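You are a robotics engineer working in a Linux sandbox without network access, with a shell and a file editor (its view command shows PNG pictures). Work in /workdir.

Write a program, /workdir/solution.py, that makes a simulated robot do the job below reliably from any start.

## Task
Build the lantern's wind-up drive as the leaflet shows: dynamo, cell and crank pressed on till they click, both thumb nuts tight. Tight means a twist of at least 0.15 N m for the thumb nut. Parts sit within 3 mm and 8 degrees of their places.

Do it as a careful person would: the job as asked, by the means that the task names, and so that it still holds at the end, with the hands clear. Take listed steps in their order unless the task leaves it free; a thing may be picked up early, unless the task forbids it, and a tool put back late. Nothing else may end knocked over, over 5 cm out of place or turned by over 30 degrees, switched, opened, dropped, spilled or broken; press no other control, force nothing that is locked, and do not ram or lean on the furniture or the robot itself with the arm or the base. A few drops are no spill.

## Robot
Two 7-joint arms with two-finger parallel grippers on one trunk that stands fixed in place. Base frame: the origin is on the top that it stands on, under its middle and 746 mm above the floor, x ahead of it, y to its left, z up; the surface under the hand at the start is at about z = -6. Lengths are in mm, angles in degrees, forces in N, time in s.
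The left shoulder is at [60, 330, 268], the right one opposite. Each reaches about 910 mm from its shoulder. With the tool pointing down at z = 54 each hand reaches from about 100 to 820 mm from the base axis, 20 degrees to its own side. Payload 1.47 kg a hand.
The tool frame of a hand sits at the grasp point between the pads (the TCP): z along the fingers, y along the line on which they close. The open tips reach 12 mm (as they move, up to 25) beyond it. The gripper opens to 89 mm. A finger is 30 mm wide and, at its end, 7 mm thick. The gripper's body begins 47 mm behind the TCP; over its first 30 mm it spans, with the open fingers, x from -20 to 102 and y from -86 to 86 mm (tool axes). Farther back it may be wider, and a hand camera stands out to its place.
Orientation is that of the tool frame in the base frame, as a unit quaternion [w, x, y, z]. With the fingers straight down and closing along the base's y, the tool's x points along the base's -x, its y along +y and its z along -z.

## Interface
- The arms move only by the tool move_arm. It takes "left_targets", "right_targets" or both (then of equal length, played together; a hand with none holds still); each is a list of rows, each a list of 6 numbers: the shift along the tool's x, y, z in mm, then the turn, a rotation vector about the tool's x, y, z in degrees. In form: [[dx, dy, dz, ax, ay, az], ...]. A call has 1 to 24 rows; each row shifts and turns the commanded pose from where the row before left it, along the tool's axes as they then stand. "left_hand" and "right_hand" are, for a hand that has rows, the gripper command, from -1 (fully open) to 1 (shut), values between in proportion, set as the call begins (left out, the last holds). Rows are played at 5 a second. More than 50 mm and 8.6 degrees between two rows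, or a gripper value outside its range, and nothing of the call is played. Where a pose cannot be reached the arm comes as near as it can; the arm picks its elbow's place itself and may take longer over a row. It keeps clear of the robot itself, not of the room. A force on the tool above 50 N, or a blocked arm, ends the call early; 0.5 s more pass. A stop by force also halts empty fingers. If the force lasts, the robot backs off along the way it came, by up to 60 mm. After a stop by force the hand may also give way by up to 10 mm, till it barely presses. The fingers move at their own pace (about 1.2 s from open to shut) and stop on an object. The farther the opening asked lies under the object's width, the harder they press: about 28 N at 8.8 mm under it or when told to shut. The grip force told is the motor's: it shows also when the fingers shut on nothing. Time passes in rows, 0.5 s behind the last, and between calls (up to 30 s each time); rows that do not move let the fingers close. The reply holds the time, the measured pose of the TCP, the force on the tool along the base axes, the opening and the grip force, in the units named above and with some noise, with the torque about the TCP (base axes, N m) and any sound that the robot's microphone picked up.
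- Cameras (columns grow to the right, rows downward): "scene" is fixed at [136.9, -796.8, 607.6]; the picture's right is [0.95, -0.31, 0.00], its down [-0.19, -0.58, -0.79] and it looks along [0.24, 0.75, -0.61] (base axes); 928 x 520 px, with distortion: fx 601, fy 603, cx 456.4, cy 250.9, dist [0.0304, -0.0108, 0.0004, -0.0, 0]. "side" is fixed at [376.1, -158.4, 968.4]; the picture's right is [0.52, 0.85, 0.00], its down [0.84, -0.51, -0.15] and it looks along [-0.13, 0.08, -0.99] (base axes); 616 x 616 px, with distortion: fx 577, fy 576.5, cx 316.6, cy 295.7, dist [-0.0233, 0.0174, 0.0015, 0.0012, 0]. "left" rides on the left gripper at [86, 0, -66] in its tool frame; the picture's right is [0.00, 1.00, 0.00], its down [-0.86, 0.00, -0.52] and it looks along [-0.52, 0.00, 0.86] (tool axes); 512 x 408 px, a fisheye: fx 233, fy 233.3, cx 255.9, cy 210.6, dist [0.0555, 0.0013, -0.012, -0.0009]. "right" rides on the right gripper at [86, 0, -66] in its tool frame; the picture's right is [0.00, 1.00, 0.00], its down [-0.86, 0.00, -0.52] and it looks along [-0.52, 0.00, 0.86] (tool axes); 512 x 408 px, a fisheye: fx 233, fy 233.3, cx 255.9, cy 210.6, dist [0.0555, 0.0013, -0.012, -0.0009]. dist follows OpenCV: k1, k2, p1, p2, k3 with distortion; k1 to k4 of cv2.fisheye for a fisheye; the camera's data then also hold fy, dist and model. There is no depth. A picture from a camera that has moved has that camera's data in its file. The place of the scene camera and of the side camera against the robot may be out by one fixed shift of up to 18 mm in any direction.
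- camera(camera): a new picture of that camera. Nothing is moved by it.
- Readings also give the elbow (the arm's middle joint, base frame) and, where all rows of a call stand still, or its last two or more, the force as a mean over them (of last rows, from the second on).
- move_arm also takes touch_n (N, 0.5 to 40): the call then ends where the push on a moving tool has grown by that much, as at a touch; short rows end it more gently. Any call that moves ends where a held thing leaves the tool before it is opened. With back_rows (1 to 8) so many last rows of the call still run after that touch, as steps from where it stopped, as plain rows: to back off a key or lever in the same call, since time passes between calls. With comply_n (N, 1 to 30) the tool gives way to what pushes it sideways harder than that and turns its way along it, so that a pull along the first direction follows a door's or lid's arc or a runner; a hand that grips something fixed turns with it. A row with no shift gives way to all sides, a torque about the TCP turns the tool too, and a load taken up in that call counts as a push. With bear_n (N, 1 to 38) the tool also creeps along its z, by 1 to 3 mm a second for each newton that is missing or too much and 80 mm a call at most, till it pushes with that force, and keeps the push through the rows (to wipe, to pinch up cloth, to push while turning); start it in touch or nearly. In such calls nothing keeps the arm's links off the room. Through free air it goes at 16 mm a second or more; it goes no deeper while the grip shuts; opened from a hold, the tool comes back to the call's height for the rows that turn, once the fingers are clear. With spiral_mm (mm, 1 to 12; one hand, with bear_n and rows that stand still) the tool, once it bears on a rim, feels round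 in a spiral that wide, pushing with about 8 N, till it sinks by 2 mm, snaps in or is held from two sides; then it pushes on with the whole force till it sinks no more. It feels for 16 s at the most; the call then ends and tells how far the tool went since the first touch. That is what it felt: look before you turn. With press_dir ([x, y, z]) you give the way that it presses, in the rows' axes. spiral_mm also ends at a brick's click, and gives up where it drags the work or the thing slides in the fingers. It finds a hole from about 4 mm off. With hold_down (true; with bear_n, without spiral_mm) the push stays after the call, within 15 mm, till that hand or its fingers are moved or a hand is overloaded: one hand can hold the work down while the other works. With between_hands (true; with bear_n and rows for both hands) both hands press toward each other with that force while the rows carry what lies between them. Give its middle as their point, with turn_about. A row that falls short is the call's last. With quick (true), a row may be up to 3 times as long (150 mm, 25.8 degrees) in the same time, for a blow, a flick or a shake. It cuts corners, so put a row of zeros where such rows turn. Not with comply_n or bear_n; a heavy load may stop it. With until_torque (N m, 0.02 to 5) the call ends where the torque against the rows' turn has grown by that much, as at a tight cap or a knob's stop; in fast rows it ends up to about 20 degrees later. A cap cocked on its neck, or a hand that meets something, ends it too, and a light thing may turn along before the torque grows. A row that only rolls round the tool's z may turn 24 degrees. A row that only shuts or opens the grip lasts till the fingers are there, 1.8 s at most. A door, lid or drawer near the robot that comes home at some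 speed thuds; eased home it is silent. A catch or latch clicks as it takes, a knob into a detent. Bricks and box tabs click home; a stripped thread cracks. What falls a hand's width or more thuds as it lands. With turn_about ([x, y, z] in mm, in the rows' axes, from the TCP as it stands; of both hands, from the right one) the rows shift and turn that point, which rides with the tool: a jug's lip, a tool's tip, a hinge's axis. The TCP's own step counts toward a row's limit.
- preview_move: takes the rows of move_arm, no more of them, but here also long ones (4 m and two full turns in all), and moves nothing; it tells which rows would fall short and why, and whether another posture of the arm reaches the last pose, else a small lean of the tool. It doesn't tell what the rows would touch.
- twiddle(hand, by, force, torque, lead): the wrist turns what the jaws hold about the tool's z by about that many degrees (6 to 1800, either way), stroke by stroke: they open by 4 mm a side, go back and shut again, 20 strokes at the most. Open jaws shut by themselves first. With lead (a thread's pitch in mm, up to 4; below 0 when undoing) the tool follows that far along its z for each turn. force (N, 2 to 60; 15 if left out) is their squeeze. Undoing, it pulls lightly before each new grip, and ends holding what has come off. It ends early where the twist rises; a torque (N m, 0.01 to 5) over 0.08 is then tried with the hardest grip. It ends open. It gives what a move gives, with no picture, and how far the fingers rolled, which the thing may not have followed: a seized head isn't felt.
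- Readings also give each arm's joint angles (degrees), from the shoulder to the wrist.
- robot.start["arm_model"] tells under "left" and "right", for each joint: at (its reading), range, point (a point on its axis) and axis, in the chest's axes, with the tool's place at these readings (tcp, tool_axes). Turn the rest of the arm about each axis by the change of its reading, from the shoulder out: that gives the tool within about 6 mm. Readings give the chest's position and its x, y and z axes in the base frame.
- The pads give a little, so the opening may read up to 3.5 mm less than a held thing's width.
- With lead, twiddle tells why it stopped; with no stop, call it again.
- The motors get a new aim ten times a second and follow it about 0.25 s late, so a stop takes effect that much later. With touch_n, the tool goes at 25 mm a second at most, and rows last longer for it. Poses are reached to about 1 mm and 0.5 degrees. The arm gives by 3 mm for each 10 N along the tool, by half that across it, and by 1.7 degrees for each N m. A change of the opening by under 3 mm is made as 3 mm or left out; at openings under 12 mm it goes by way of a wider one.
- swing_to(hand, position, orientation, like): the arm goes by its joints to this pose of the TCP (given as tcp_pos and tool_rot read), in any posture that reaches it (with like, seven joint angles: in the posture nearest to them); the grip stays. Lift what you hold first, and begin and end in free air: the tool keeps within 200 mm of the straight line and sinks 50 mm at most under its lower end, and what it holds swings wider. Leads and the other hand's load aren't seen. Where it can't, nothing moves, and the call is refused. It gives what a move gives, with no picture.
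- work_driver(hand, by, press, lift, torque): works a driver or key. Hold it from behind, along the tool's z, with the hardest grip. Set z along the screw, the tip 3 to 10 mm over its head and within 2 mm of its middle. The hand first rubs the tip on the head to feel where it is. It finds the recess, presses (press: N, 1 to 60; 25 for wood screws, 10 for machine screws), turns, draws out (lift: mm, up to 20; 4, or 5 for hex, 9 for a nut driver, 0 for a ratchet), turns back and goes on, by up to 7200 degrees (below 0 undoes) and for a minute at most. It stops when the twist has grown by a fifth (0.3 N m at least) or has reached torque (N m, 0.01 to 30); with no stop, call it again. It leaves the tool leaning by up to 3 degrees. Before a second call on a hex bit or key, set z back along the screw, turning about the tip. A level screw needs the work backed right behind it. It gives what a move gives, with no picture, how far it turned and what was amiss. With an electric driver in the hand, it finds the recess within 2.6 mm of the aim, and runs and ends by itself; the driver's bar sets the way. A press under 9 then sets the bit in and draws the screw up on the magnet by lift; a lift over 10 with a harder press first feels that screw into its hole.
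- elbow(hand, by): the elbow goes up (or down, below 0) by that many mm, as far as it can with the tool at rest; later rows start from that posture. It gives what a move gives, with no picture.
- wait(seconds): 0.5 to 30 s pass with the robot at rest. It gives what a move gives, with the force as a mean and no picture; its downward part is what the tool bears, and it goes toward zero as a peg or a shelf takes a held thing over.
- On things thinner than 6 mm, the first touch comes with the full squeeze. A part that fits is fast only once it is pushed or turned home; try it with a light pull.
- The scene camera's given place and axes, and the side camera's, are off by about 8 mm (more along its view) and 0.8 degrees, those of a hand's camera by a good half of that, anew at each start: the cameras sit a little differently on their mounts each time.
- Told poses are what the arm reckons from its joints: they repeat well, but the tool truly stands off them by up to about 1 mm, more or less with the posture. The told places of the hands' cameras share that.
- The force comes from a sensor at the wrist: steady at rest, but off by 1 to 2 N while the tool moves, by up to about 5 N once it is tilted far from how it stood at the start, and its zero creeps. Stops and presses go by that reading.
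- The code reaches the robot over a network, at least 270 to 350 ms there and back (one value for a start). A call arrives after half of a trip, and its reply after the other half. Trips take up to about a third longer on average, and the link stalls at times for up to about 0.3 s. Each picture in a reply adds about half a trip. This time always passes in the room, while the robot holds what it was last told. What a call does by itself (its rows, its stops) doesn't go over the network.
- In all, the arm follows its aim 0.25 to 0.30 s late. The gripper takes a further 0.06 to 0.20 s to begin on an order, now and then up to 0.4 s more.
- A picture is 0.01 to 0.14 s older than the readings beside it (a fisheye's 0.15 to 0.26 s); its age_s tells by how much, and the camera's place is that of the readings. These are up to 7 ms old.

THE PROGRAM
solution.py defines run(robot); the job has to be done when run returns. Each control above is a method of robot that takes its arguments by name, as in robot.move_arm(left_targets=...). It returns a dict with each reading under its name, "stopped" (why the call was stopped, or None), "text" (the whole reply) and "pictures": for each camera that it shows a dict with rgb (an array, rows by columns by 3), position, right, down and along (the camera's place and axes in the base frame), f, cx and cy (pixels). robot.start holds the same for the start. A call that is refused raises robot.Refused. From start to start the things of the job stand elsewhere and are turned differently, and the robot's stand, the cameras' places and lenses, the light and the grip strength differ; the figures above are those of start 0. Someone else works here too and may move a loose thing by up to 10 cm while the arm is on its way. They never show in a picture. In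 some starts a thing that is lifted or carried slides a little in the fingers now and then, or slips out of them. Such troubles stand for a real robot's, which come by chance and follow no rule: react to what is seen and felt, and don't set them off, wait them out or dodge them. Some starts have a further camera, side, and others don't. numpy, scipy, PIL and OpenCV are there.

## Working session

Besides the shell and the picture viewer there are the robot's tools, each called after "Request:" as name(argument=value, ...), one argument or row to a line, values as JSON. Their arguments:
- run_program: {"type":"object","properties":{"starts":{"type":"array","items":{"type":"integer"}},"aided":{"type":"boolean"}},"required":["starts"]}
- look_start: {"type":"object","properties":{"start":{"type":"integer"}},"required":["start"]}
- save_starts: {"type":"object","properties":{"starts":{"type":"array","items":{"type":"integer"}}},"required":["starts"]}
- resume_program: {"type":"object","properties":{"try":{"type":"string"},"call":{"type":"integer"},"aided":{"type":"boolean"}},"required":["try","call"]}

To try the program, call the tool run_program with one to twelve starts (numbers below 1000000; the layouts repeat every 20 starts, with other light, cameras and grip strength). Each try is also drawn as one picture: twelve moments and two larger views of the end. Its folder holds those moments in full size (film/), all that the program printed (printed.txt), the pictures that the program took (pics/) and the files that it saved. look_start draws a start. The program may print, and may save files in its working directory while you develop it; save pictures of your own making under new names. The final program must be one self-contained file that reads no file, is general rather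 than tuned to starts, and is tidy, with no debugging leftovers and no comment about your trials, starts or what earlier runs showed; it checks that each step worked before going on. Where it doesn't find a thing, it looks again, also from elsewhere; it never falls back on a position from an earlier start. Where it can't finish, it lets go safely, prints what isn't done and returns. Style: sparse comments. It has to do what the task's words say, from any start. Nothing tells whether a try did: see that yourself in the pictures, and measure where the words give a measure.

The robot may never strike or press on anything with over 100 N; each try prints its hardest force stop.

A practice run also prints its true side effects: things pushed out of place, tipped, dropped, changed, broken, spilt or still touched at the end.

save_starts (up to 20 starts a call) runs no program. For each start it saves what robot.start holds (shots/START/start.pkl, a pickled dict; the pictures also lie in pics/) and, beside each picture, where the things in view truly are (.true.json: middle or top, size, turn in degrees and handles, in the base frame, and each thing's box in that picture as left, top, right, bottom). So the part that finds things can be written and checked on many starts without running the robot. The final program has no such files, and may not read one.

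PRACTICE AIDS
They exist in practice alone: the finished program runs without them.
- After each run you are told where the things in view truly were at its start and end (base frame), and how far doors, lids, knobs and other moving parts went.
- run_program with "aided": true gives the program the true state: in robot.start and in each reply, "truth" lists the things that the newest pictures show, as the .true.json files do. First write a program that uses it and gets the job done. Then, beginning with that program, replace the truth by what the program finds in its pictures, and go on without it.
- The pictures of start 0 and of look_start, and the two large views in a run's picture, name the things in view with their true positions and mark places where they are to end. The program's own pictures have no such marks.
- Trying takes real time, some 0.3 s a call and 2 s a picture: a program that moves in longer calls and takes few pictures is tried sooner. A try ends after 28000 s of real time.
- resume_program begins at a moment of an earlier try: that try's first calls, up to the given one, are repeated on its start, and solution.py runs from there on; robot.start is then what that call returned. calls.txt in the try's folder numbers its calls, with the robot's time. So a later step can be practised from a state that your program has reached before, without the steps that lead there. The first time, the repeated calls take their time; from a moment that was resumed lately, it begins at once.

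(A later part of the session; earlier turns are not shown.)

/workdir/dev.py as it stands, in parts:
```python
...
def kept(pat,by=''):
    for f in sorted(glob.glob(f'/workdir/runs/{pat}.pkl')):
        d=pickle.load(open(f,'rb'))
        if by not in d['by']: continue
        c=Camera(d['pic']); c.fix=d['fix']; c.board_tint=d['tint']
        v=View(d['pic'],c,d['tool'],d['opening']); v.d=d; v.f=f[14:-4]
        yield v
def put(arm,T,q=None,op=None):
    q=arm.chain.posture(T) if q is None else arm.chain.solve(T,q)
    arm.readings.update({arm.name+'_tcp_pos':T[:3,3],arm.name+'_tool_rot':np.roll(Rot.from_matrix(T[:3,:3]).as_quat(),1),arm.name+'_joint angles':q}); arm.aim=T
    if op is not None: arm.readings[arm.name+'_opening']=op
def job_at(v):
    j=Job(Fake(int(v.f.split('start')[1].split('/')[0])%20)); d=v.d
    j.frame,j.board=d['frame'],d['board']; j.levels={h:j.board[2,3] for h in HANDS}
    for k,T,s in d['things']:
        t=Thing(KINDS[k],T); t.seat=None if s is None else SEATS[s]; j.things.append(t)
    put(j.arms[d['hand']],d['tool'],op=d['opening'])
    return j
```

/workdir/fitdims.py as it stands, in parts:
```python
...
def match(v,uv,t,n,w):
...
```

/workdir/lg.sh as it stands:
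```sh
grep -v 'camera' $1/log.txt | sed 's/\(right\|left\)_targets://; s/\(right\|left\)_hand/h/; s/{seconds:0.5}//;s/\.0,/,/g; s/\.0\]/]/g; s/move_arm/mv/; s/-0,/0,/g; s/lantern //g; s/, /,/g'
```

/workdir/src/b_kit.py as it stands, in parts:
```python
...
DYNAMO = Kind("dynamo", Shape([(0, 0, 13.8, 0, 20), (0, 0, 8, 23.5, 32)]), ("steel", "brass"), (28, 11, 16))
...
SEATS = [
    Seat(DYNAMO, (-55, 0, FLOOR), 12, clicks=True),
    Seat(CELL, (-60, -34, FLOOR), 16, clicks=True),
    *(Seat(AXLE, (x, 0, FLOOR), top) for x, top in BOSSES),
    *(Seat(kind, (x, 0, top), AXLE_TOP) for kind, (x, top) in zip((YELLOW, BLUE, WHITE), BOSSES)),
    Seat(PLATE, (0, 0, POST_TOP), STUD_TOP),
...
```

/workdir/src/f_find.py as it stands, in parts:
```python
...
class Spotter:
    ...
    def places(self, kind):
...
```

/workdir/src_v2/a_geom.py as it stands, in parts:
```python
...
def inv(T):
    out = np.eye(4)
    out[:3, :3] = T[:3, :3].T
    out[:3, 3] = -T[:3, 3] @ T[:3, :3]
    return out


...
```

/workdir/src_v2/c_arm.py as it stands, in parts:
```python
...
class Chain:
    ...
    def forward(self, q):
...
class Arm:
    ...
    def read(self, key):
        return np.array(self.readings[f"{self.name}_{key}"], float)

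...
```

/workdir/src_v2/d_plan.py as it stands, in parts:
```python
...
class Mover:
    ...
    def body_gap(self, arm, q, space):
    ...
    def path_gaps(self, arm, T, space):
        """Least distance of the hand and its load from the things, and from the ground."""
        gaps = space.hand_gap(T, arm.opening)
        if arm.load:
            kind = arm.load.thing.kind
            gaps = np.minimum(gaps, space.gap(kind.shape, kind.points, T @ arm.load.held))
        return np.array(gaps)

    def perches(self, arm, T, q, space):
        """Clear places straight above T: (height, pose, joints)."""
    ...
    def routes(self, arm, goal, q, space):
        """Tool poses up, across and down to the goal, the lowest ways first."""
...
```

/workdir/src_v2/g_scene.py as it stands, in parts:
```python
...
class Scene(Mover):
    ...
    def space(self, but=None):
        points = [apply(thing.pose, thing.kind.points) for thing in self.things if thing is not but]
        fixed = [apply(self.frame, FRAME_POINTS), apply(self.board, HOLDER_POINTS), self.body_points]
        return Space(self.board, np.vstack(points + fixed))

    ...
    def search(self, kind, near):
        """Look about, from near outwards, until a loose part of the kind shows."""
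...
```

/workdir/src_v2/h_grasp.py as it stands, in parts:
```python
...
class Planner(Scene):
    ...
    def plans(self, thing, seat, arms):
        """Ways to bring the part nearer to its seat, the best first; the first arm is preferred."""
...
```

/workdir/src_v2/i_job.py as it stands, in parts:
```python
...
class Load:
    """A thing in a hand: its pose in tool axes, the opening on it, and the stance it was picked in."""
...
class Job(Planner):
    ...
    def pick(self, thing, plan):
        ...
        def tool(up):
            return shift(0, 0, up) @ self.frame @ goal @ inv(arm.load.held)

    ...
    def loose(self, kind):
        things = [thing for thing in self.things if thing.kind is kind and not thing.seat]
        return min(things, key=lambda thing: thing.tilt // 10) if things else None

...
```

View /workdir/start0/pics/000_scene.png

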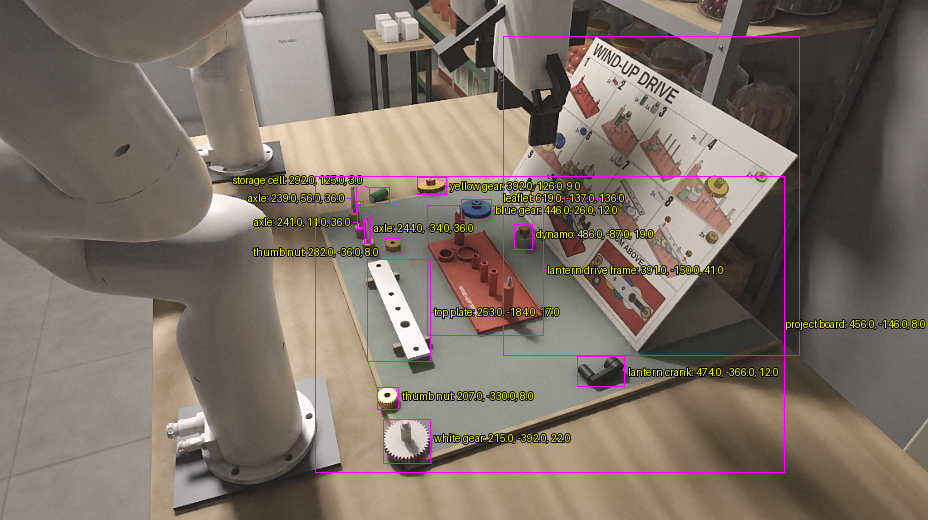

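```bash
cd /workdir && cat dry.py plantest.py ed.py mk.sh nt.sh seg.sh; ls runs | tail -20
```

```text
# kinematic dry run with stubbed vision and random faults: only finds crashes
import sys
argv=sys.argv
src=open('/workdir/plantest.py').read().split("for n in map(int")[0]
exec(src)
n,seed,pf=int(argv[1]),int(argv[2]),float(argv[3]); rng=np.random.default_rng(seed)
j=setup(n,rng); R=j.robot; R.note=lambda *a: print(*a) if a[0]=='TROUBLE' else None; R.keep=lambda *a:None; R.width=0
rd=j.arms['left'].readings
def reply(**k): return dict(dict(text='every row is in reach',stopped=None),**k)
def move_arm(**a):
    h='left' if 'left_targets' in a else 'right'; arm=j.arms[h]; T=arm.pose; assert 0<len(a[h+'_targets'])<=24
    for r in a[h+'_targets']:
        assert norm(r[:3])<=50 and norm(r[3:])<=8.6,r
        T=T@shift(r[:3])@spin(r[3:]); q=arm.chain.solve(T,arm.joints)
        if q is None: return reply(text='out of reach')
        put(arm,T,q) if False else rd.update({h+'_tcp_pos':T[:3,3],h+'_tool_rot':np.roll(Rot.from_matrix(T[:3,:3]).as_quat(),1),h+'_joint angles':q})
        if 'touch_n' in a and (rng.random()<pf/8 or T[2,3]<5): return reply(stopped='touch')
    if h+'_hand' in a:
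        o=FULL_OPEN*(1-a[h+'_hand'])/2; rd[h+'_opening']=max(o,R.width); R.width=0
    if arm.load and rng.random()<pf/3: rd[h+'_opening']=0
    if a[h+'_targets'][0][5]==1.2: rd[h+'_wrist_torque']=[0,0,rd[h+'_wrist_torque'][2]+0.1*(rng.random()>pf)]
    return reply(text='heard: snap' if a.get('bear_n',0)>20 and rng.random()>pf else '')
R.move_arm=move_arm; R.preview_move=lambda **a: reply(text='short' if rng.random()<pf else 'ok'); R.wait=R.elbow=lambda **a: reply(); R.twiddle=lambda **a: (move_arm(**{a['hand']+'_targets':[[0,0,a['by']/360,0,0,0]]}),reply())[1]
def camera(camera):
    p=dict(R.start['pictures'][camera]); C=j.arms[camera].pose@inv(tool_of(R.start,camera))@told_pose(p)
    p.update(position=C[:3,3],right=C[:3,0],down=C[:3,1],along=C[:3,2]); return dict(pictures={camera:p})
R.camera=camera
def fit_part(v,k,T,*a,**kw): return T
def edge_score(*a): return 100,0.5*(rng.random()>pf/3)
def fit_frame(v,g,*a,**k): return g
def fit_held(v,k,h,*a): return h
def capped(v,T): return T
def spot_frame(v): return []
home={id(t):(t.kind,t.pose) for t in j.things}; keepalive=list(j.things)
def match_part(views,kind,centre,*a): return 1.0*(rng.random()>pf/3),min((t for t in j.things if t.kind is kind),key=lambda t:norm(t.centre-centre)).pose
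def identify(views,*a):
    for t in keepalive:
        if t not in j.things: t.pose=home[id(t)][1]; t.seat=None; j.things.append(t)
j.identify=identify; j.survey=lambda:None
pk=j.pick
def pick(t,p): R.width=0; old=p.arm.grip; p.arm.grip=lambda o:(setattr(R,'width',p.grasp.width*(o==0)),old(o)); 
def pick(t,p):
    old=p.arm.grip; p.arm.grip=lambda o:(setattr(R,'width',p.grasp.width*(o==0)),old(o))
    try: return pk(t,p)
    finally: del p.arm.grip
j.pick=pick
t0=time.time()
try: j.build(); print('done')
except Trouble as t: print('stopped',t)
j.stand_clear(); print(len(j.done),round(time.time()-t0))
exec(open('/workdir/dev.py').read())
from truth import truth
NAMES={'storage cell':CELL,'lantern crank':CRANK,**KINDS}
def setup(n,rng):
    j=Job(Fake(n)); tr=truth(n)
    f=[t for t in tr if 'frame' in t['name']][0]
    j.frame=j.board=shift(*f['centre'][:2],f['foot_top_z'][0])@turn(Z,f['yaw']); j.levels={h:j.frame[2,3] for h in HANDS}
    sp=j.space()
    for t in tr:
        k=NAMES.get(t['name'])
        if not k: continue
        c=np.array(t['centre'],float); best=None
        for a in (rng.permutation(np.arange(0,360,15)) if t['tilt']>3 else [0]):
            R=turn(Z,t['yaw']) if t['tilt']<=3 else turn(Z,a)@turn(X,t['tilt']) if k.round else turn(Z,t['yaw'])@turn(X,t['tilt']*(1 if a<180 else -1))
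            T=shift(c)@R@shift(-k.middle)
            lift=next(u for u in np.arange(-8,15,.25) if sp.height(apply(T,k.points)+u*Z).min()>0)
            if best is None or abs(lift)<best[0]-0.5: best=(abs(lift),shift(0,0,lift)@T)
        j.things.append(Thing(k,best[1]))
    return j
def put(arm,T,q=None,op=None):
    q=arm.chain.posture(T) if q is None else arm.chain.solve(T,q)
    arm.readings.update({arm.name+'_tcp_pos':T[:3,3],arm.name+'_tool_rot':np.roll(Rot.from_matrix(T[:3,:3]).as_quat(),1),arm.name+'_joint angles':q}); arm.aim=T
    if op is not None: arm.readings[arm.name+'_opening']=op
for n in map(int,sys.argv[1].split(',')):
    j=setup(n,np.random.default_rng(n+int(sys.argv[2]))); out=[]; t0=time.time()
    for seat in SEATS:
        th=j.loose(seat.kind); s=seat.kind.name.split()[-1 if seat.kind in (NUT,PLATE) else 0][:3]
        if th is None: out.append(s+'?'); continue
        for it in range(4):
            ps=j.plans(th,seat,j.arms_for(th.centre))
            if not ps: s+=' NOPLAN'; j.things.remove(th); break
            p=ps[0]; arm=p.arm; put(arm,shift(300,np.sign(arm.shoulder[1])*150,200)@DOWN@turn(Z,30*np.sign(arm.shoulder[1])),op=p.pick.opening)
            r1=next(j.routes(arm,p.pick.hover,p.pick.joints,j.space()),None)
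            put(arm,p.pick.tool,p.pick.joints,p.grasp.width); arm.load=Load(th,inv(p.grasp.tool),p.grasp.width,None)
            r2=next(j.routes(arm,p.places[0].hover,p.places[0].joints,j.space(th)),None); arm.load=None
            G=p.places[0].tool@inv(p.grasp.tool)
            if p.cost>4 or not p.direct: s+=f" {arm.name[0]}{'d' if p.direct else 'R'}{p.cost:.0f}({angle(p.pick.tool[:3,2],-Z):.0f},{angle(p.places[0].tool[:3,2],-Z):.0f},{angle(G[:3,2],Z):.0f})"
            s+=' NOROUTE1'*(r1 is None)+' NOROUTE2'*(r2 is None)
            th.pose=G
            if p.direct: th.seat=seat; break
            if th.tilt<80:
                th.pose=placed(align(G[:3,2],Z)@G,[*G[:2,3],j.board[2,3]])
        if len(s)>3: out.append(s)
    print(n,'; '.join(out),f'{time.time()-t0:.0f}s',flush=True)
import re
class F:
    def __init__(s,f): s.f='/workdir/src/'+f; s.s=open(s.f).read()
    def rep(s,a,b):
        assert s.s.count(a)==1,(s.s.count(a),a); s.s=s.s.replace(a,b); return s.save()
    def fn(s,name,new):
        """replace def/class `name` (any indent) by new text"""
        m=list(re.finditer(r'^( *)(def|class) '+name+r'\b',s.s,re.M)); assert len(m)==1,(name,len(m)); m=m[0]
        e=re.compile(r'\n+(?= {0,%d}[^ \n)])|\n*\Z'%len(m.group(1))).search(s.s,m.end())
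        s.s=s.s[:m.start()]+new.strip('\n')+s.s[e.start():]
        if not new.strip(): s.s=re.sub(r'\n{4,}(?= )','\n\n',re.sub(r'\n{4,}(?=\S)','\n\n\n',s.s))
        return s.save()
    def save(s): open(s.f,'w').write(s.s); return s
cd /workdir; cat src/[a-z]_*.py dbg.py > solution.py; python3 -m pyflakes solution.py 2>/dev/null; python3 -c "import solution"
# notes only: nt.sh RUN from to
sh seg.sh $1 $2 $3 200 | grep '##\|REFUSED' | grep -v "${4:-pregrasp}" | sed 's/^## //; s/\(\.[0-9]\)0\b/\1/g' | tr '\n' ';'; echo
# seg.sh RUN from to
sh lg.sh runs/$1 | awk -v a=$2 -v b=$3 '{n=($1=="##")?substr($2,2)+0:$1+0} n>=a && n<=b' | grep -v 'every row is in reach' | sed 's/ M\[[^]]*\]//; s/ HEARD.*//; s/stopped in row \([0-9]*\) ([a-z]* hand):/r\1/' | cut -c1-${4:-230}
008_start0
008_start1
008_start2
009_start3
010_start0
010_start1
010_start13
010_start14
010_start2
010_start3
010_start4
010_start5
011_start0
011_start1
011_start13
011_start14
011_start2
011_start3
011_start4
011_start5
```

```bash
cd /workdir && grep -n "TROUBLE" runs/011_start14/log.txt | cut -c1-120; n=$(grep "TROUBLE no free" runs/011_start14/log.txt | head -1 | sed 's/## @//; s/ .*//'); sh seg.sh 011_start14 $((n-9)) $((n+8)) 260
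```

```text
172:## @152 TROUBLE no free way for the left arm
214:## @189 TROUBLE no free way for the left arm
256:## @226 TROUBLE no free way for the left arm
299:## @264 TROUBLE no free way for the left arm
341:## @301 TROUBLE no free way for the left arm
383:## @338 TROUBLE no free way for the left arm
573:## @501 TROUBLE something is in the way at the cell
600:## @523 TROUBLE something is in the way at the cell
628:## @546 TROUBLE something is in the way at the cell
655:## @568 TROUBLE something is in the way at the cell
1235:## @1041 TROUBLE a thumb nut is not tight
143 l mv {[42.8,-2.2,-25.6,-0.7,0.9,-30]} t315.4 p[145,99.2,99.9] F[0.2,0.2,0.6] o88.8 g0.0 
## @144 inspect dynamo 0.42 [83.13,182.29,9.72] 85.60 [-1.12,0.40,-1.32] -1.90
145 l mv {[0,0,0,0,0,0],h:0.05} t326.9 p[145,98.9,100.2] F[0.1,0.2,0.6] o42.0 g0.0 
147 l mv {[27.8,-106.5,47.6,-27.5,49.8,63.1]} t333.0 p[74.7,181.6,64.5] F[0,-0.3,1.7] o42.0 g0.1 
## @148 plan dynamo left False [0.92,3.82,1.31] lean 45.00 32.64 left 12.36
## @148 pregrasp dynamo 144 0.25 [1.28,0.13,-0.00]
149 l mv {touch_n:5,[-5,-0.6,7.4,0,0.1,0]} t334.8 p[76.6,182.9,55.8] F[0.1,-0.3,1.7] o42.0 g0.1 
150 l mv {touch_n:5,[-21.1,0.6,20.7,0.2,0.1,-0]} t336.9 p[76.2,181.9,25.9] F[0,-0.5,1.8] o42.0 g0.1 
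151 l mv {[0,0,0,0,0,0],h:1.0} t338.6 p[76.1,181.9,26] F[-0.1,-0.2,2.2] o28.3 g28.4 
## @152 TROUBLE no free way for the left arm
153 l wait  t364.9 p[76.2,181.9,26] F[0.2,-0.3,2.4] o27.9 g27.5 
155 l mv {[119.8,0,-120.1,0,0,0]} t369.1 p[76.9,182.4,196.1] F[0.1,0,1.5] o27.9 g28.0 
156 l elbow {by:200} t370.5 p[76.4,182.2,196.2] F[-0.2,-0.2,1.5] o27.9 g27.7 q[122,-50,14,166,-22,94,135] left hand out of reach,approached as far as the arm can: row 1
158 l mv {[-93.5,-0.4,93.4,0,0,-0]} t373.1 p[76.3,182.1,63.8] F[0.1,0,1.6] o27.9 g27.6 
159 l mv {touch_n:4,[-21.2,0.2,21,0,0,0]} t375.1 p[76.3,182.9,33.5] F[0,-0.5,1.3] o27.9 g28.3 
160 l mv {touch_n:4,[-5.5,1,5.2,0,0,0]} t377.4 p[76.6,182.1,26.9] F[0.2,-0.4,1.4] o27.9 g27.8 
```

```bash
cd /workdir && cat > /tmp/s.py <<'E'
exec(open('dev.py').read())
v=next(kept('011_start14/k0148'))
j=job_at(v); arm=j.arms['left']; th=j.loose(DYNAMO)
t0=time.time(); ps=j.plans(th,SEATS[0],[arm]); print(time.time()-t0,[round(p.cost,1) for p in ps])
for p in ps[:3]:
    put(arm,p.pick.tool,p.pick.joints,p.grasp.width); arm.load=Load(th,inv(p.grasp.tool),p.grasp.width,None); sp=j.space(th)
    print('pick',arm.joints,'place',p.places[0].joints,p.places[0].tool[:3,3])
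    A=j.perches(arm,arm.pose,arm.joints,sp); B=j.perches(arm,p.places[0].hover,p.places[0].joints,sp)
    print([(a[0],round(j.body_gap(arm,a[2],sp))) for a in A],[b[0] for b in B])
    for i in (0,4,-1):
        qa,qb=A[i][2],B[i][2]
        print([(round(j.body_gap(arm,q,sp)),*j.path_gaps(arm,arm.chain.forward(q)[0],sp).round().astype(int).tolist()) for q in np.linspace(qa,qb,10)])
    t0=time.time(); print(next(j.routes(arm,p.places[0].hover,p.places[0].joints,sp),None) is not None,time.time()-t0)
    arm.load=None
for q in ([0,0,0,125,0,55,0],[0,-15,0,140,0,55,0],[0,-20,0,140,0,60,0]): print(arm.chain.forward(np.array(q,float))[0][:3,3])
print(arm.chain.low,arm.chain.high)
E
python3 - < /tmp/s.py
```

```text
2.3956446647644043 [np.float64(12.5), np.float64(13.0), np.float64(13.5), np.float64(13.7), np.float64(14.0), np.float64(14.1), np.float64(14.4), np.float64(15.2), np.float64(15.6), np.float64(17.0)]
pick [128.92  -8.11   0.   173.72 -41.24  55.12 166.61] place [ 71.23  54.22   0.    60.89 -23.48  88.4  -41.96] [ 342.41 -198.35   36.28]
[(60, 7), (80, 4), (100, -1), (120, -6), (140, -7), (160, -6), (180, -5), (200, -7), (220, -7), (240, -6), (260, -2)] [0, 20, 40, 60, 80, 100, 120, 140, 160]
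[(7, 20, 52), (23, 20, 80), (-23, 20, 98), (-44, 20, 106), (-78, 20, 108), (-42, 20, 105), (-63, 20, 96), (-86, 20, 83), (-36, 20, 67), (38, 20, 48)]
[(-7, 20, 131), (34, 20, 169), (-19, 20, 196), (-27, 20, 212), (-50, 20, 218), (-41, 20, 215), (-43, 20, 203), (-34, 20, 184), (-3, 20, 159), (63, 20, 128)]
[(-2, 20, 251), (41, 20, 291), (-15, 20, 320), (-23, 20, 337), (-38, 20, 341), (-50, 20, 333), (-23, 20, 314), (-4, 20, 286), (19, 20, 250), (73, 20, 208)]
False 2.2341370582580566
pick [129.59  -7.77   0.   173.34 -40.66  55.25 166.74] place [ 55.69  22.57   0.   117.65  53.86  36.56  73.33] [ 316.3  -168.77   38.38]
[(60, 9), (80, 5), (100, -1), (120, -6), (140, -7), (160, -6), (180, -5), (200, -7), (220, -7), (240, -5), (260, -1)] [0, 20, 40, 60, 80, 100, 120, 140, 160, 180, 200, 220, 240, 260]
[(9, 20, 52), (27, 20, 51), (0, 20, 45), (-57, 20, 42), (-41, 20, 42), (-31, 20, 44), (0, 20, 45), (70, 20, 42), (131, 10, 45), (103, 20, 47)]
[(-7, 20, 131), (7, 20, 130), (10, 20, 125), (-45, 20, 123), (-45, 20, 124), (-20, 20, 127), (9, 20, 128), (67, 20, 126), (104, 20, 128), (141, 20, 127)]
[(-1, 20, 251), (24, 20, 249), (18, 20, 252), (-40, 20, 253), (-58, 20, 258), (-15, 20, 265), (20, 20, 268), (71, 20, 280), (96, 20, 293), (147, 20, 307)]
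False 3.2176239490509033
pick [128.92  -8.11   0.   173.72 -41.24  55.12 166.61] place [ 58.65  22.71   0.   115.16  30.96  35.75  95.5 ] [ 315.26 -170.67   40.16]
[(60, 7), (80, 4), (100, -1), (120, -6), (140, -7), (160, -6), (180, -5), (200, -7), (220, -7), (240, -6), (260, -2)] [0, 20, 40, 60, 80, 100, 120, 140, 160, 180, 200, 220, 240, 260]
[(7, 20, 52), (33, 20, 54), (7, 20, 51), (-54, 20, 48), (-47, 20, 48), (-33, 20, 48), (14, 20, 41), (69, 20, 43), (112, 20, 45), (131, 20, 47)]
[(-7, 20, 131), (12, 20, 134), (13, 20, 135), (-38, 20, 135), (-57, 20, 135), (-17, 20, 136), (26, 20, 129), (65, 20, 129), (102, 20, 129), (152, 20, 127)]
[(-2, 20, 251), (30, 20, 256), (17, 20, 264), (-38, 20, 271), (-57, 20, 275), (-16, 20, 278), (32, 20, 283), (84, 20, 291), (104, 20, 299), (147, 20, 307)]
False 3.2956645488739014
[513.38 330.1  181.33]
[435.75 330.1  184.94]
[420.35 330.1  210.46]
[-175. -116. -175.   -3. -175.  -95. -175.] [175. 118. 175. 181. 175. 178. 175.]
```

```bash
cd /workdir && cat > ins.py <<'E'
import re,glob,sys,collections
out=collections.defaultdict(list)
for f in sorted(glob.glob(f'runs/{sys.argv[1]}_start*/log.txt')):
    s=f.split('start')[1].split('/')[0]; k=None
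    for l in open(f):
        m=re.match(r'## @\d+ plan (.*) (left|right) ',l[:45])
        if m: k=m.group(1)
        m=re.match(r'## @\d+ (entry|down|push|probe)( \{.*?\})? \[([^\]]*)\]',l)
        if m:
            z=float(m.group(3).split(',')[2])
            if m.group(1)=='entry': out[k].append(f'{s}:{z:.1f}')
            else: out[k][-1]+=('S' if 'spiral' in l else m.group(1)[0] if m.group(1)!='probe' else 'o')+f'{z:.1f}'
for k,v in out.items(): print(k,' '.join(v))
E
python3 ins.py 011; grep -h "## @[0-9]* \(board\|inspect top\)" runs/011_start*/log.txt | cut -c1-60 | sed 's/## @[0-9]* //' | tr '\n' ';'
```

```text
dynamo 0:2.3d1.2 1:6.0p3.5d2.8 13:2.5d1.2 14:4.6p4.2S0.9 2:5.1p3.6d3.7 3:4.0p0.7 4:2.9d0.9 5:3.0d1.6
cell 0:8.3p8.0S1.2d1.1 1:7.9p8.7S1.7d1.0 13:6.7d1.6 14:7.5d0.9 2:7.8p0.6 3:6.6d0.8 4:8.4p7.7d7.8 5:6.8d0.8
axle 0:21.6p7.1d-0.4 0:29.8d-0.1 0:42.1p24.4d-0.3 1:22.1p8.3d-0.3 1:29.6d0.1 1:38.9d-0.5 13:22.1p9.1d-0.3 13:29.3d-0.6 13:43.4p43.4S0.1 14:20.1d0.0 14:32.2p11.3d-0.0 14:42.4p25.2d-0.3 2:19.4d-0.3 2:30.0d-0.7 2:39.8d-0.6 3:19.8d-0.3 3:32.3p30.2d-0.6 3:42.1p28.0d20.5 4:23.9p23.7S22.9S-1.3 4:34.1p34.0S-0.3 4:30.0d18.3p18.2d18.0 5:22.9p15.2d0.1 5:30.3d-0.2 5:39.6d-0.3
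yellow gear 0:39.6d0.1 1:39.0d0.6 13:39.2d0.7 14:40.4d0.1 2:40.7d0.4 3:39.3d0.1 5:39.5d0.7
blue gear 0:30.1d0.4 1:29.5d0.5 13:29.9d0.8 14:29.6d0.3 2:29.8d1.4 3:29.6d0.9 5:30.1d0.9
white gear 0:21.0p0.7 1:21.0p1.2d0.6 13:19.4d0.5 14:20.5d0.9 2:18.7d0.6 3:19.6d1.1
top plate 0:11.6d-0.1 1:10.8d0.5 13:10.9d0.3 14:11.8d0.5 2:11.4d0.3 3:14.5p0.8
thumb nut 0:6.7 1:6.0 1:9.8p9.8S5.5 13:8.2p8.2S6.7 13:9.5p8.3S2.2 14:6.1 14:6.5 2:6.0 2:10.0p10.1S5.4 2:6.5 3:6.9 3:9.3p8.2S3.8
crank 1:8.2p8.4S2.5d2.5 14:8.2p8.2S2.5d2.7 2:9.0p9.3S7.6S2.6d2.8 3:7.8p8.1S2.5d2.5
board [-1.04,1.82,-0.00];inspect top plate 0.65 [252.71,-183.58,17.11] 0.30 [;board [-0.50,-1.06,-0.00];inspect top plate 0.69 [177.97,-81.29,20.64] 0.20 [1;board [0.95,-0.10,-0.00];inspect top plate 0.65 [218.13,70.04,17.55] 0.63 [0.;board [1.12,-0.23,-0.00];inspect top plate 0.57 [149.41,-12.88,20.26] 1.09 [0;board [0.26,-0.54,-0.00];inspect top plate 0.68 [182.44,9.19,21.44] 0.88 [1.7;board [0.50,0.93,-0.00];inspect top plate 0.64 [222.38,-105.60,19.46] 0.93 [;board [-0.31,7.26,-0.00];board [-0.34,1.67,-0.00];
```

```bash
cd /workdir && n=$(grep "plan thumb nut.*True" runs/011_start3/log.txt | head -1 | sed 's/## @//; s/ .*//'); sh seg.sh 011_start3 $((n+5)) $((n+45)) 250
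```

```text
429 r mv {[-61.9,79.3,-85.1,0,0.1,16.6]} t781.6 p[365.7,2.9,117.3] F[0,-0.2,-1] o23.5 g27.9 
430 r wait  t783.0 p[365.2,3.1,117] F[0.2,-0.4,-0.6] o23.5 g27.9 
## @431 frame 724 0.45 [0.37,0.55] -0.48
432 r mv {touch_n:3.5,[-0.7,0.9,1.6,0.1,0,0.8]} t784.7 p[366,1.9,115.5] F[0.3,-0.3,-0.6] o23.5 g27.9 
433 r mv {touch_n:3.5,[0.6,0.4,2.6,0,0.1,-0.3]} t786.0 p[367.2,3.2,112.4] F[0,-0.2,-0.7] o23.5 g28.1 
434 r mv {touch_n:3.5,[-0.3,-1.1,2,0,0.1,0.2]} t787.5 p[365.2,2.2,111] F[0.4,-0.3,-1.2] o23.5 g28.0 
435 r mv {touch_n:3.5,[0.2,1.1,5.8,-0.4,0,-0.1]} t789.7 p[366.9,2.1,105.8] F[0,-0.3,-0.2] o23.5 g27.7 r6 TOUCH
## @435 entry [0.54,0.64,6.94] [-0.09,0.13,-0.23]
436 r twiddle {by:300,force:15,torque:0.06,lead:1.0} t809.0 p[367.6,2.8,104.7] F[0.1,0,-0.5] o35.6 g0.2 fingers rolled: 300.0 | strokes: 3
437 r mv {[0,0,0,0,0,0],h:0.27} t810.6 p[367.6,2.8,104.6] F[-0.1,-0.3,-0.3] o32.7 g0.1 
438 r mv {[-0.1,-0.4,-33.5,0,0,0]} t812.2 p[367.4,1.8,138.6] F[0.1,0,-0.3] o32.7 g0.0 
## @439 frame 1001 0.44 [0.52,1.21] -0.00
## @439 seated thumb nut [102,0.61] [-0.02,0.01,4.20] 75.00
441 r mv {[-0.2,0.5,27.9,-0.7,0.2,-0]} t814.5 p[367,3,110.7] F[0.2,-0.2,-0.7] o32.7 g0.0 
442 r mv {touch_n:4,[0.4,0.2,8.4,-0.1,0.1,-0.1]} t816.4 p[368,1.7,102.2] F[0.2,0,-0.6] o32.7 g0.0 
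443 r twiddle {by:900,force:15,torque:0.06,lead:1.0} t880.7 p[370.5,1.9,99.7] F[0.4,0.2,-0.7] o35.6 g0.1 fingers rolled: 900.0 | strokes: 7
444 r twiddle {by:900,force:15,torque:0.06,lead:1.0} t950.1 p[370.5,1.7,97] F[0.1,-0.4,-0.4] o35.6 g0.1 fingers rolled: 900.0 | strokes: 7
445 r mv {[0.4,0.6,-35,0,0,0]} t951.6 p[370.3,2.1,132.2] F[0.2,0.1,-0.5] o35.6 g0.0 
## @446 frame 1002 0.42 [1.16,1.19] -0.76
## @446 seated thumb nut [60,0.52] [-0.03,0.02,-0.66] 75.00
447 r mv {[0,0,0,0,0,0],h:0.25} t953.9 p[369.9,2.2,132] F[0.3,0,-0.7] o32.4 g0.1 
449 r mv {[-1.1,0.1,26.6,0.9,-0.7,-0.1]} t955.7 p[369.5,1.9,105.3] F[0.2,0.2,-0.7] o32.4 g0.0 
450 r mv {touch_n:4,[0.3,0.4,7.9,0,0,-0.1]} t957.5 p[370.3,1.5,97.2] F[0.1,0.1,-0.1] o32.4 g0.1 
451 r wait  t958.9 p[370.2,1.5,97.4] F[0.2,-0.2,-0.3] o32.4 g0.1 
452 r mv {[0,0,0,0,0,0],h:1.0} t960.5 p[370.2,1.6,97.4] F[0.3,0,0.1] o23.2 g27.5 
453 r mv {[0,0,0,0,0,3.6]} t962.7 p[370.2,1.6,97.4] F[0.4,-0.3,-0.6] o23.2 g28.1 
454 r mv {[0,0,0,0,0,3.6]} t964.9 p[370.2,1.6,97.4] F[0.2,0,-0.2] o23.2 g27.8 
455 r mv {[0,0,0,0,0,3.6]} t967.0 p[370.2,1.6,97.4] F[0.4,-0.1,-0.3] o23.2 g27.7 
456 r mv {[0,0,0,0,0,3.6]} t969.1 p[370.3,1.7,97.4] F[0.3,0,-0.2] o23.2 g27.7 
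457 r mv {[0,0,0,0,0,3.6]} t971.3 p[370.3,1.7,97.4] F[0.1,0.3,-0.2] o23.2 g28.2 
458 r mv {[0,0,0,0,0,3.6]} t973.4 p[370.1,1.7,97.4] F[0.4,0,0] o23.2 g28.0 
459 r mv {[0,0,0,0,0,3.6]} t975.5 p[370.1,1.8,97.3] F[0.3,0.1,0] o23.2 g28.6 
## @459 twists -0.01 [0.00,0.01,0.01,0.00,-0.01,-0.01,-0.02,-0.02]
460 r mv {[0,0,0,0,0,0],h:0.25} t977.2 p[370.1,1.7,97.3] F[0.3,0,-0.2] o33.5 g0.0 
461 r mv {[0,0,-35,0,0,0]} t978.7 p[369.2,1.1,132.9] F[0,-0.2,-0.5] o33.5 g0.1 
## @462 frame 896 0.50 [-0.40,0.36] 0.14
## @462 seated thumb nut [60,0.70] [-0.03,0.02,-0.78] 75.00
## @462 TROUBLE a thumb nut is not tight
464 r mv {[0,-0.1,-61.6,0,0,0]} t981.8 p[369.7,0.6,194.4] F[0.1,-0.1,-0.4] o33.5 g0.0 
465 r mv {[0,0,0,0,0,0],h:-1.0} t983.8 p[369.7,0.6,194.1] F[0,-0.1,-0.5] o88.8 g0.0 
467 r mv {[104.3,-24.9,17.3,0,0,30]} t986.0 p[450.9,-68.8,176.1] F[0.2,-0.1,-0.3] o88.8 g0.0 
## @468 frame 991 0.42 [-0.09,0.57] 0.04
```

```bash
cd /workdir && cat > /tmp/s.py <<'E'
import re,glob,numpy as np
np.set_printoptions(precision=2,suppress=True,linewidth=170)
D=[];E=[]
for f in sorted(glob.glob('runs/011_start*/log.txt')):
    L=open(f).read().split('\n')
    for i,l in enumerate(L):
        if re.match(r'## @\d+ entry',l) and all('touch_n:3.5' in x for x in L[i-4:i]):
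            d=np.array([eval(re.search(r'targets:(\[.*?\])',x).group(1)) for x in L[i-4:i]])
            if abs(d[3,2]-5.2)<1.2 and abs(d[3,0])<1.8: D.append(d); E.append(eval(re.search(r'entry (\[.*?\])',l).group(1)))
D=np.array(D);E=np.array(E);print(D.shape,np.sqrt((D[:,:,:2]**2).mean((0,2))),np.sqrt((E[:,:2]**2).mean()))
y=D[:,3,:2].ravel();A=np.stack([D[:,k,:2].ravel() for k in (2,1,0)],1)
c=np.linalg.lstsq(A,y,rcond=None)[0];print(c,(y-A@c).std())
y=D[:,2,:2].ravel();A=np.stack([D[:,k,:2].ravel() for k in (1,0)],1)
c=np.linalg.lstsq(A,y,rcond=None)[0];print(c,(y-A@c).std())
print(np.sort(np.hypot(*E[:,:2].T)))
E
python3 - < /tmp/s.py
```

```text
(75, 4, 6) [0.95 0.45 0.5  0.55] 0.36047468704473556
[-0.14  0.49  0.1 ] 0.48646734883179704
[-0.22  0.02] 0.4876573324416245
[0.03 0.1  0.11 0.11 0.13 0.15 0.15 0.16 0.18 0.18 0.19 0.22 0.23 0.23 0.23 0.23 0.25 0.26 0.27 0.27 0.28 0.28 0.28 0.29 0.31 0.32 0.33 0.33 0.34 0.39 0.39 0.42 0.42
 0.43 0.43 0.44 0.46 0.47 0.47 0.47 0.48 0.48 0.49 0.5  0.51 0.52 0.52 0.52 0.53 0.56 0.56 0.59 0.6  0.6  0.63 0.63 0.64 0.64 0.64 0.66 0.66 0.66 0.68 0.72 0.73 0.74
 0.77 0.78 0.81 0.82 0.84 0.84 0.85 0.86 0.96]
```

```bash
cd /workdir && for s in 0 1 2 3 13 14; do awk -v s=$s '/## @[0-9]* plan/{k=$4} /## @[0-9]* entry/{e=$4} /spiral_mm:/{sub(/.*g[0-9]*\.[0-9] /,""); t=$0} /push \{.spiral/{print s,k,e,$6,$7,substr(t,1,150)}' runs/011_start$s/log.txt; done
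```

```text
0 cell [0.44,0.41,8.34] [-1.60,-0.67,1.24] [0.23,-0.01,-0.12] the left tool went since the first touch: [-0.8, 1.5, -6.7] | stopped in row 6 (left hand): it sank and bears again, or is held from two sides; the co
1 cell [0.72,-0.17,7.94] [-0.98,3.37,1.74] [0.23,0.13,-0.06] the left tool went since the first touch: [0.5, -0.2, 0.0]
1 thumb [-0.59,0.01,9.85] [8.18,-10.32,5.45] [0.00,-0.28,-0.53] the right tool went since the first touch: [-9.3, -8.7, -4.5]
1 crank [-0.61,-0.17,8.16] [1.12,1.46,2.46] [-0.17,0.42,-0.26] the right tool went since the first touch: [0.4, -1.9, -5.9] | stopped in row 6 (right hand): it sank and bears again, or is held from two sides; the 
2 thumb [-0.49,0.60,10.02] [6.03,-12.69,5.42] [-0.58,-0.21,-0.65] the right tool went since the first touch: [-9.0, -6.4, -4.6]
2 crank [-0.34,0.74,9.01] [2.26,-2.97,7.61] [-0.15,0.18,-0.04] the right tool went since the first touch: [-1.4, -0.8, 0.0]
2 crank [-0.34,0.74,9.01] [6.44,-9.54,2.61] [0.06,-0.40,-0.04] the right tool went since the first touch: [-6.3, -5.0, -0.9]
3 thumb [-0.40,-0.17,9.34] [2.65,-3.53,3.75] [0.01,0.11,-0.21] the right tool went since the first touch: [-2.7, -1.8, -4.4]
3 crank [-0.38,0.36,7.78] [-0.85,-1.08,2.48] [0.01,0.16,0.85] the right tool went since the first touch: [-2.2, 0.2, -5.7] | stopped in row 6 (right hand): it sank and bears again, or is held from two sides; the 
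13 axle [0.29,0.06,43.44] [-1.22,-0.51,0.06] [0.06,0.13,0.17] the left tool went since the first touch: [0.3, -0.2, -0.3]
13 thumb [-0.43,-0.24,8.18] [-0.61,-0.07,6.68] [-0.14,-0.61,0.17] the left tool went since the first touch: [0.1, 0.0, -1.4]
13 thumb [-0.06,0.09,9.49] [3.45,4.57,2.19] [-0.21,0.31,0.87] the right tool went since the first touch: [4.1, -3.4, -6.1] | stopped in row 6 (right hand): it sank and bears again, or is held from two sides; the 
14 dynamo [0.75,0.38,4.59] [1.64,0.40,0.89] [0.32,-0.03,0.28] the right tool went since the first touch: [0.3, -0.5, 0.0]
14 crank [0.23,0.79,8.19] [0.37,-2.91,2.49] [-0.23,0.11,0.44] the left tool went since the first touch: [-3.5, 1.4, -5.8] | stopped in row 6 (left hand): it sank and bears again, or is held from two sides; the co
```

```bash
cd /workdir && cat > /tmp/s.py <<'E'
import re,glob,numpy as np
np.set_printoptions(precision=1,suppress=True,linewidth=170)
g=lambda l,c:np.array(eval(re.search(r' '+c+r'(\[.*?\])',l).group(1)))
for f in sorted(glob.glob('runs/011_start*/log.txt')):
    if 'start4' in f: continue
    L=open(f).read().split('\n')
    for i,l in enumerate(L):
        if ' plan ' in l[:16]: k=l.split()[3]
        if re.match(r'## @\d+ push \{\}',l) and 'spiral' in L[i+1]:
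            print(f[14:16],k,'F',g(L[i-2],'F')-g(L[i-5],'F'),'M',100*(g(L[i-2],'M')-g(L[i-5],'M')),'went',g(L[i+1],'p')-g(L[i-2],'p'))
E
python3 - < /tmp/s.py
```

```text
0/ cell F [-2.4  4.   8.6] M [10. 11.  0.] went [-1.   1.9 -7. ]
1/ cell F [-4.5  0.   8.7] M [ 2. 15.  2.] went [ 1.2  0.3 -6.9]
1/ thumb F [-1.2 -0.4  7. ] M [ 1.  9. -1.] went [-9.3 -8.8 -4.7]
1/ crank F [-1.1 -1.8  8. ] M [-10.   8.   0.] went [ 0.7 -2.3 -6. ]
13 axle F [-1.2  0.2  9.4] M [ 3.  2. -2.] went [ -1.    0.9 -44.1]
13 thumb F [-3.3  2.   8.3] M [ 0. 12. -3.] went [ 0.2  0.1 -1.5]
13 thumb F [ 0.4 -2.5  7.5] M [-7. 11.  3.] went [ 3.9 -3.2 -6.1]
14 dynamo F [-1.  -4.4  7.8] M [-7.  6.  2.] went [ 0.3 -0.1 -3.7]
14 crank F [-1.3  1.5  8.1] M [ 4.  5. -2.] went [-3.9  1.9 -5.6]
2/ thumb F [-0.6 -2.6  7.5] M [-11.   2.   0.] went [-9.7 -6.4 -4.4]
2/ crank F [-0.7 -0.9  7.6] M [-11.   5.   1.] went [-1.5 -0.7  0. ]
3/ thumb F [-1.8  0.4  8.7] M [-10.   5.   0.] went [-3.3 -1.8 -5.3]
3/ crank F [-1.2 -0.4  7.4] M [-4.  8.  1.] went [-2.4  0.1 -5.7]
```

```bash
cd /workdir && for s in 0 1 2 3 13 14; do echo "$s g=$(grep '0,0,0,0,0,3.6\|0.0,0.0,3.6' runs/011_start$s/log.txt | head -1 | sed 's/.* g//') $(grep twists runs/011_start$s/log.txt | sed 's/.*twists//' | tr '\n' ' ')"; grep twiddle runs/011_start$s/log.txt | sed 's/.*fingers rolled//' | cut -c1-110 | tr '\n' ' '; echo; done; grep -h "seated" runs/011_start*/log.txt | sed 's/## @[0-9]* seated //' | awk '{k=$1; split($(NF-2),a,/[][,]/); split($(NF-1),b,/[][,]/); s[k]=s[k] sprintf(" %d/%.2f/%.1f",a[2],a[3],b[4])} END{for(k in s) print k,s[k]}' | sed 's/\/0\./\/./g'
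```

```text
0 g=27.9   0.02 [0.00,0.11,0.12,0.23,0.25] 
: 300.0 | strokes: 3 : 900.0 | strokes: 6 : 900.0 | strokes: 6 : 41.0 | strokes: 2 | stopped: the twist at the wrist rose to the torque asked for 
1 g=28.4   0.04 [0.00,-0.01,-0.01,-0.01,-0.01,-0.02,-0.01,0.00]  0.03 [0.00,0.13,0.16,0.17,0.18,0.31,0.21]  0.06 [0.00,0.10,0.25,0.25] 
: 300.0 | strokes: 3 : 900.0 | strokes: 7 : 900.0 | strokes: 6 : 11.0 | strokes: 2 | stopped: the twist at the wrist rose to the torque asked for : 300.0 | strokes: 3 : 900.0 | strokes: 6 : 900.0 | strokes: 6 : 40.0 | strokes: 2 | stopped: the twist at the wrist rose to the torque asked for : -400.0 | strokes: 3 
2 g=27.9   0.01 [0.00,0.11,0.18,0.21,0.20,0.21]  0.01 [0.00,0.17,0.19,0.22,0.28] 
: 300.0 | strokes: 3 : 900.0 | strokes: 7 : 900.0 | strokes: 7 : 40.0 | strokes: 2 | stopped: the twist at the wrist rose to the torque asked for : 300.0 | strokes: 3 : 0.0 | strokes: 0 | stopped: the jaws are shut, and hold nothing : 300.0 | strokes: 3 : 900.0 | strokes: 6 : 646.0 | strokes: 6 | stopped: the twist at the wrist rose to the torque asked for 
3 g=28.1   -0.01 [0.00,0.01,0.01,0.00,-0.01,-0.01,-0.02,-0.02]  0.00 [0.00,0.11,0.17,0.18,0.26,0.30]  -0.01 [0.00,0.03,0.04,0.03,0.02,0.02,0.01,0.02]  0.00 [0.00,0.17,0.18,0.23,0.29] 
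: 300.0 | strokes: 3 : 900.0 | strokes: 7 : 900.0 | strokes: 7 : 10.0 | strokes: 2 | stopped: the twist at the wrist rose to the torque asked for : 300.0 | strokes: 3 : 900.0 | strokes: 7 : 780.0 | strokes: 7 | stopped: the twist at the wrist rose to the torque asked for : 142.0 | strokes: 4 | stopped: the twist at the wrist rose to the torque asked for 
13 g=27.9   0.02 [0.00,0.11,0.14,0.21,0.26]  0.03 [0.00,0.12,0.17,0.20,0.22] 
: 300.0 | strokes: 4 : 900.0 | strokes: 7 : 900.0 | strokes: 7 : 40.0 | strokes: 2 | stopped: the twist at the wrist rose to the torque asked for : -400.0 | strokes: 3 : 379.0 | strokes: 5 | stopped: the twist at the wrist rose to the torque asked for : 1.0 | strokes: 2 | stopped: the twist at the wrist rose to the torque asked for : 241.0 | strokes: 3 | stopped: the grip shut on nothing 
14 g=28.1   -0.04 [0.00,0.14,0.21,0.24]  0.01 [0.00,0.03,0.04,0.03,0.01,0.03,0.03,0.03]  0.02 [0.00,0.09,0.16,0.24,0.28] 
: 300.0 | strokes: 2 : 900.0 | strokes: 6 : 900.0 | strokes: 6 : 47.0 | strokes: 2 | stopped: the twist at the wrist rose to the torque asked for : 300.0 | strokes: 3 : 900.0 | strokes: 7 : 900.0 | strokes: 7 : 27.0 | strokes: 2 | stopped: the twist at the wrist rose to the torque asked for 
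dynamo  74/.42/.1 97/.36/-1.2 124/.41/2.4 125/.38/1.7 125/.32/2.4 125/.34/1.7 67/.43/.4 92/.35/-0.4 125/.36/1.8 121/.39/-0.5 120/.33/-0.1 121/.38/-1.0 123/.37/1.3 122/.40/.8 124/.34/2.5 125/.31/2.2
cell  118/.50/1.5 116/.42/-0.4 116/.39/.6 114/.52/-1.2 118/.43/2.5 118/.43/1.8 117/.31/1.6 118/.36/1.6 116/.46/.1 114/.54/-1.2 116/.49/.0 114/.50/-0.9 123/.25/6.3 119/.28/4.1 117/.40/1.8 116/.50/.3 114/.51/-0.9
white  223/.53/.7 228/.51/1.0 227/.48/1.1 244/.51/-0.1 244/.57/-0.2 244/.58/-0.2
yellow  189/.51/-0.0 188/.54/.6 192/.48/-0.7 191/.47/.6 188/.47/-0.0 191/.51/.3 187/.50/1.0
axle  68/.39/1.2 52/.50/-1.1 38/.29/-1.1 66/.39/-0.8 54/.28/.3 40/.48/.3 66/.48/-0.6 54/.54/.7 40/.50/.3 66/.56/-0.9 52/.31/-0.4 40/.55/-0.1 66/.51/-0.7 54/.47/.5 40/.49/.3 66/.47/-0.5 52/.47/-0.7 40/.42/.0 66/.28/-0.5 54/.14/.2 54/.55/.1 66/.49/-0.6 52/.30/-0.9 40/.19/-0.7
thumb  101/.62/6.8 60/.65/-0.7 60/.61/-0.2 102/.62/4.2 60/.56/-0.5 60/.70/-0.8 62/.58/-0.2 60/.57/-0.4 101/.46/3.8 75/.56/.7 101/.33/9.2 101/.39/5.3 102/.15/6.6 75/.60/.8 77/.60/1.9 77/.22/2.2 48/.07/-0.1 101/.58/4.7 73/.58/.3 73/.47/.5 101/.53/3.2 77/.31/2.4 77/.29/2.4 77/.23/2.5 73/.67/.7 101/.63/5.0 60/.62/-0.5 60/.57/-0.7 102/.11/4.3 102/.19/6.9 75/.28/.2 75/.26/.8 102/.61/4.2 60/.52/-0.7 60/.70/-0.8 60/.51/-0.2 60/.47/-0.1 96/.11/3.2 73/.33/.1 66/.40/-0.4 75/.49/.7 75/.57/1.1
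crank  174/.42/1.4 179/.33/-0.7 172/.15/1.8 182/.25/1.7 170/.35/2.8 173/.42/2.5 175/.28/2.3
top  324/.75/2.0 318/.66/.8 314/.68/1.2 315/.75/2.0 322/.77/1.2 313/.77/1.4
blue  195/.52/.5 195/.49/-0.3 188/.48/.3 195/.54/.4 195/.53/.5 195/.53/.4 196/.55/.3
```

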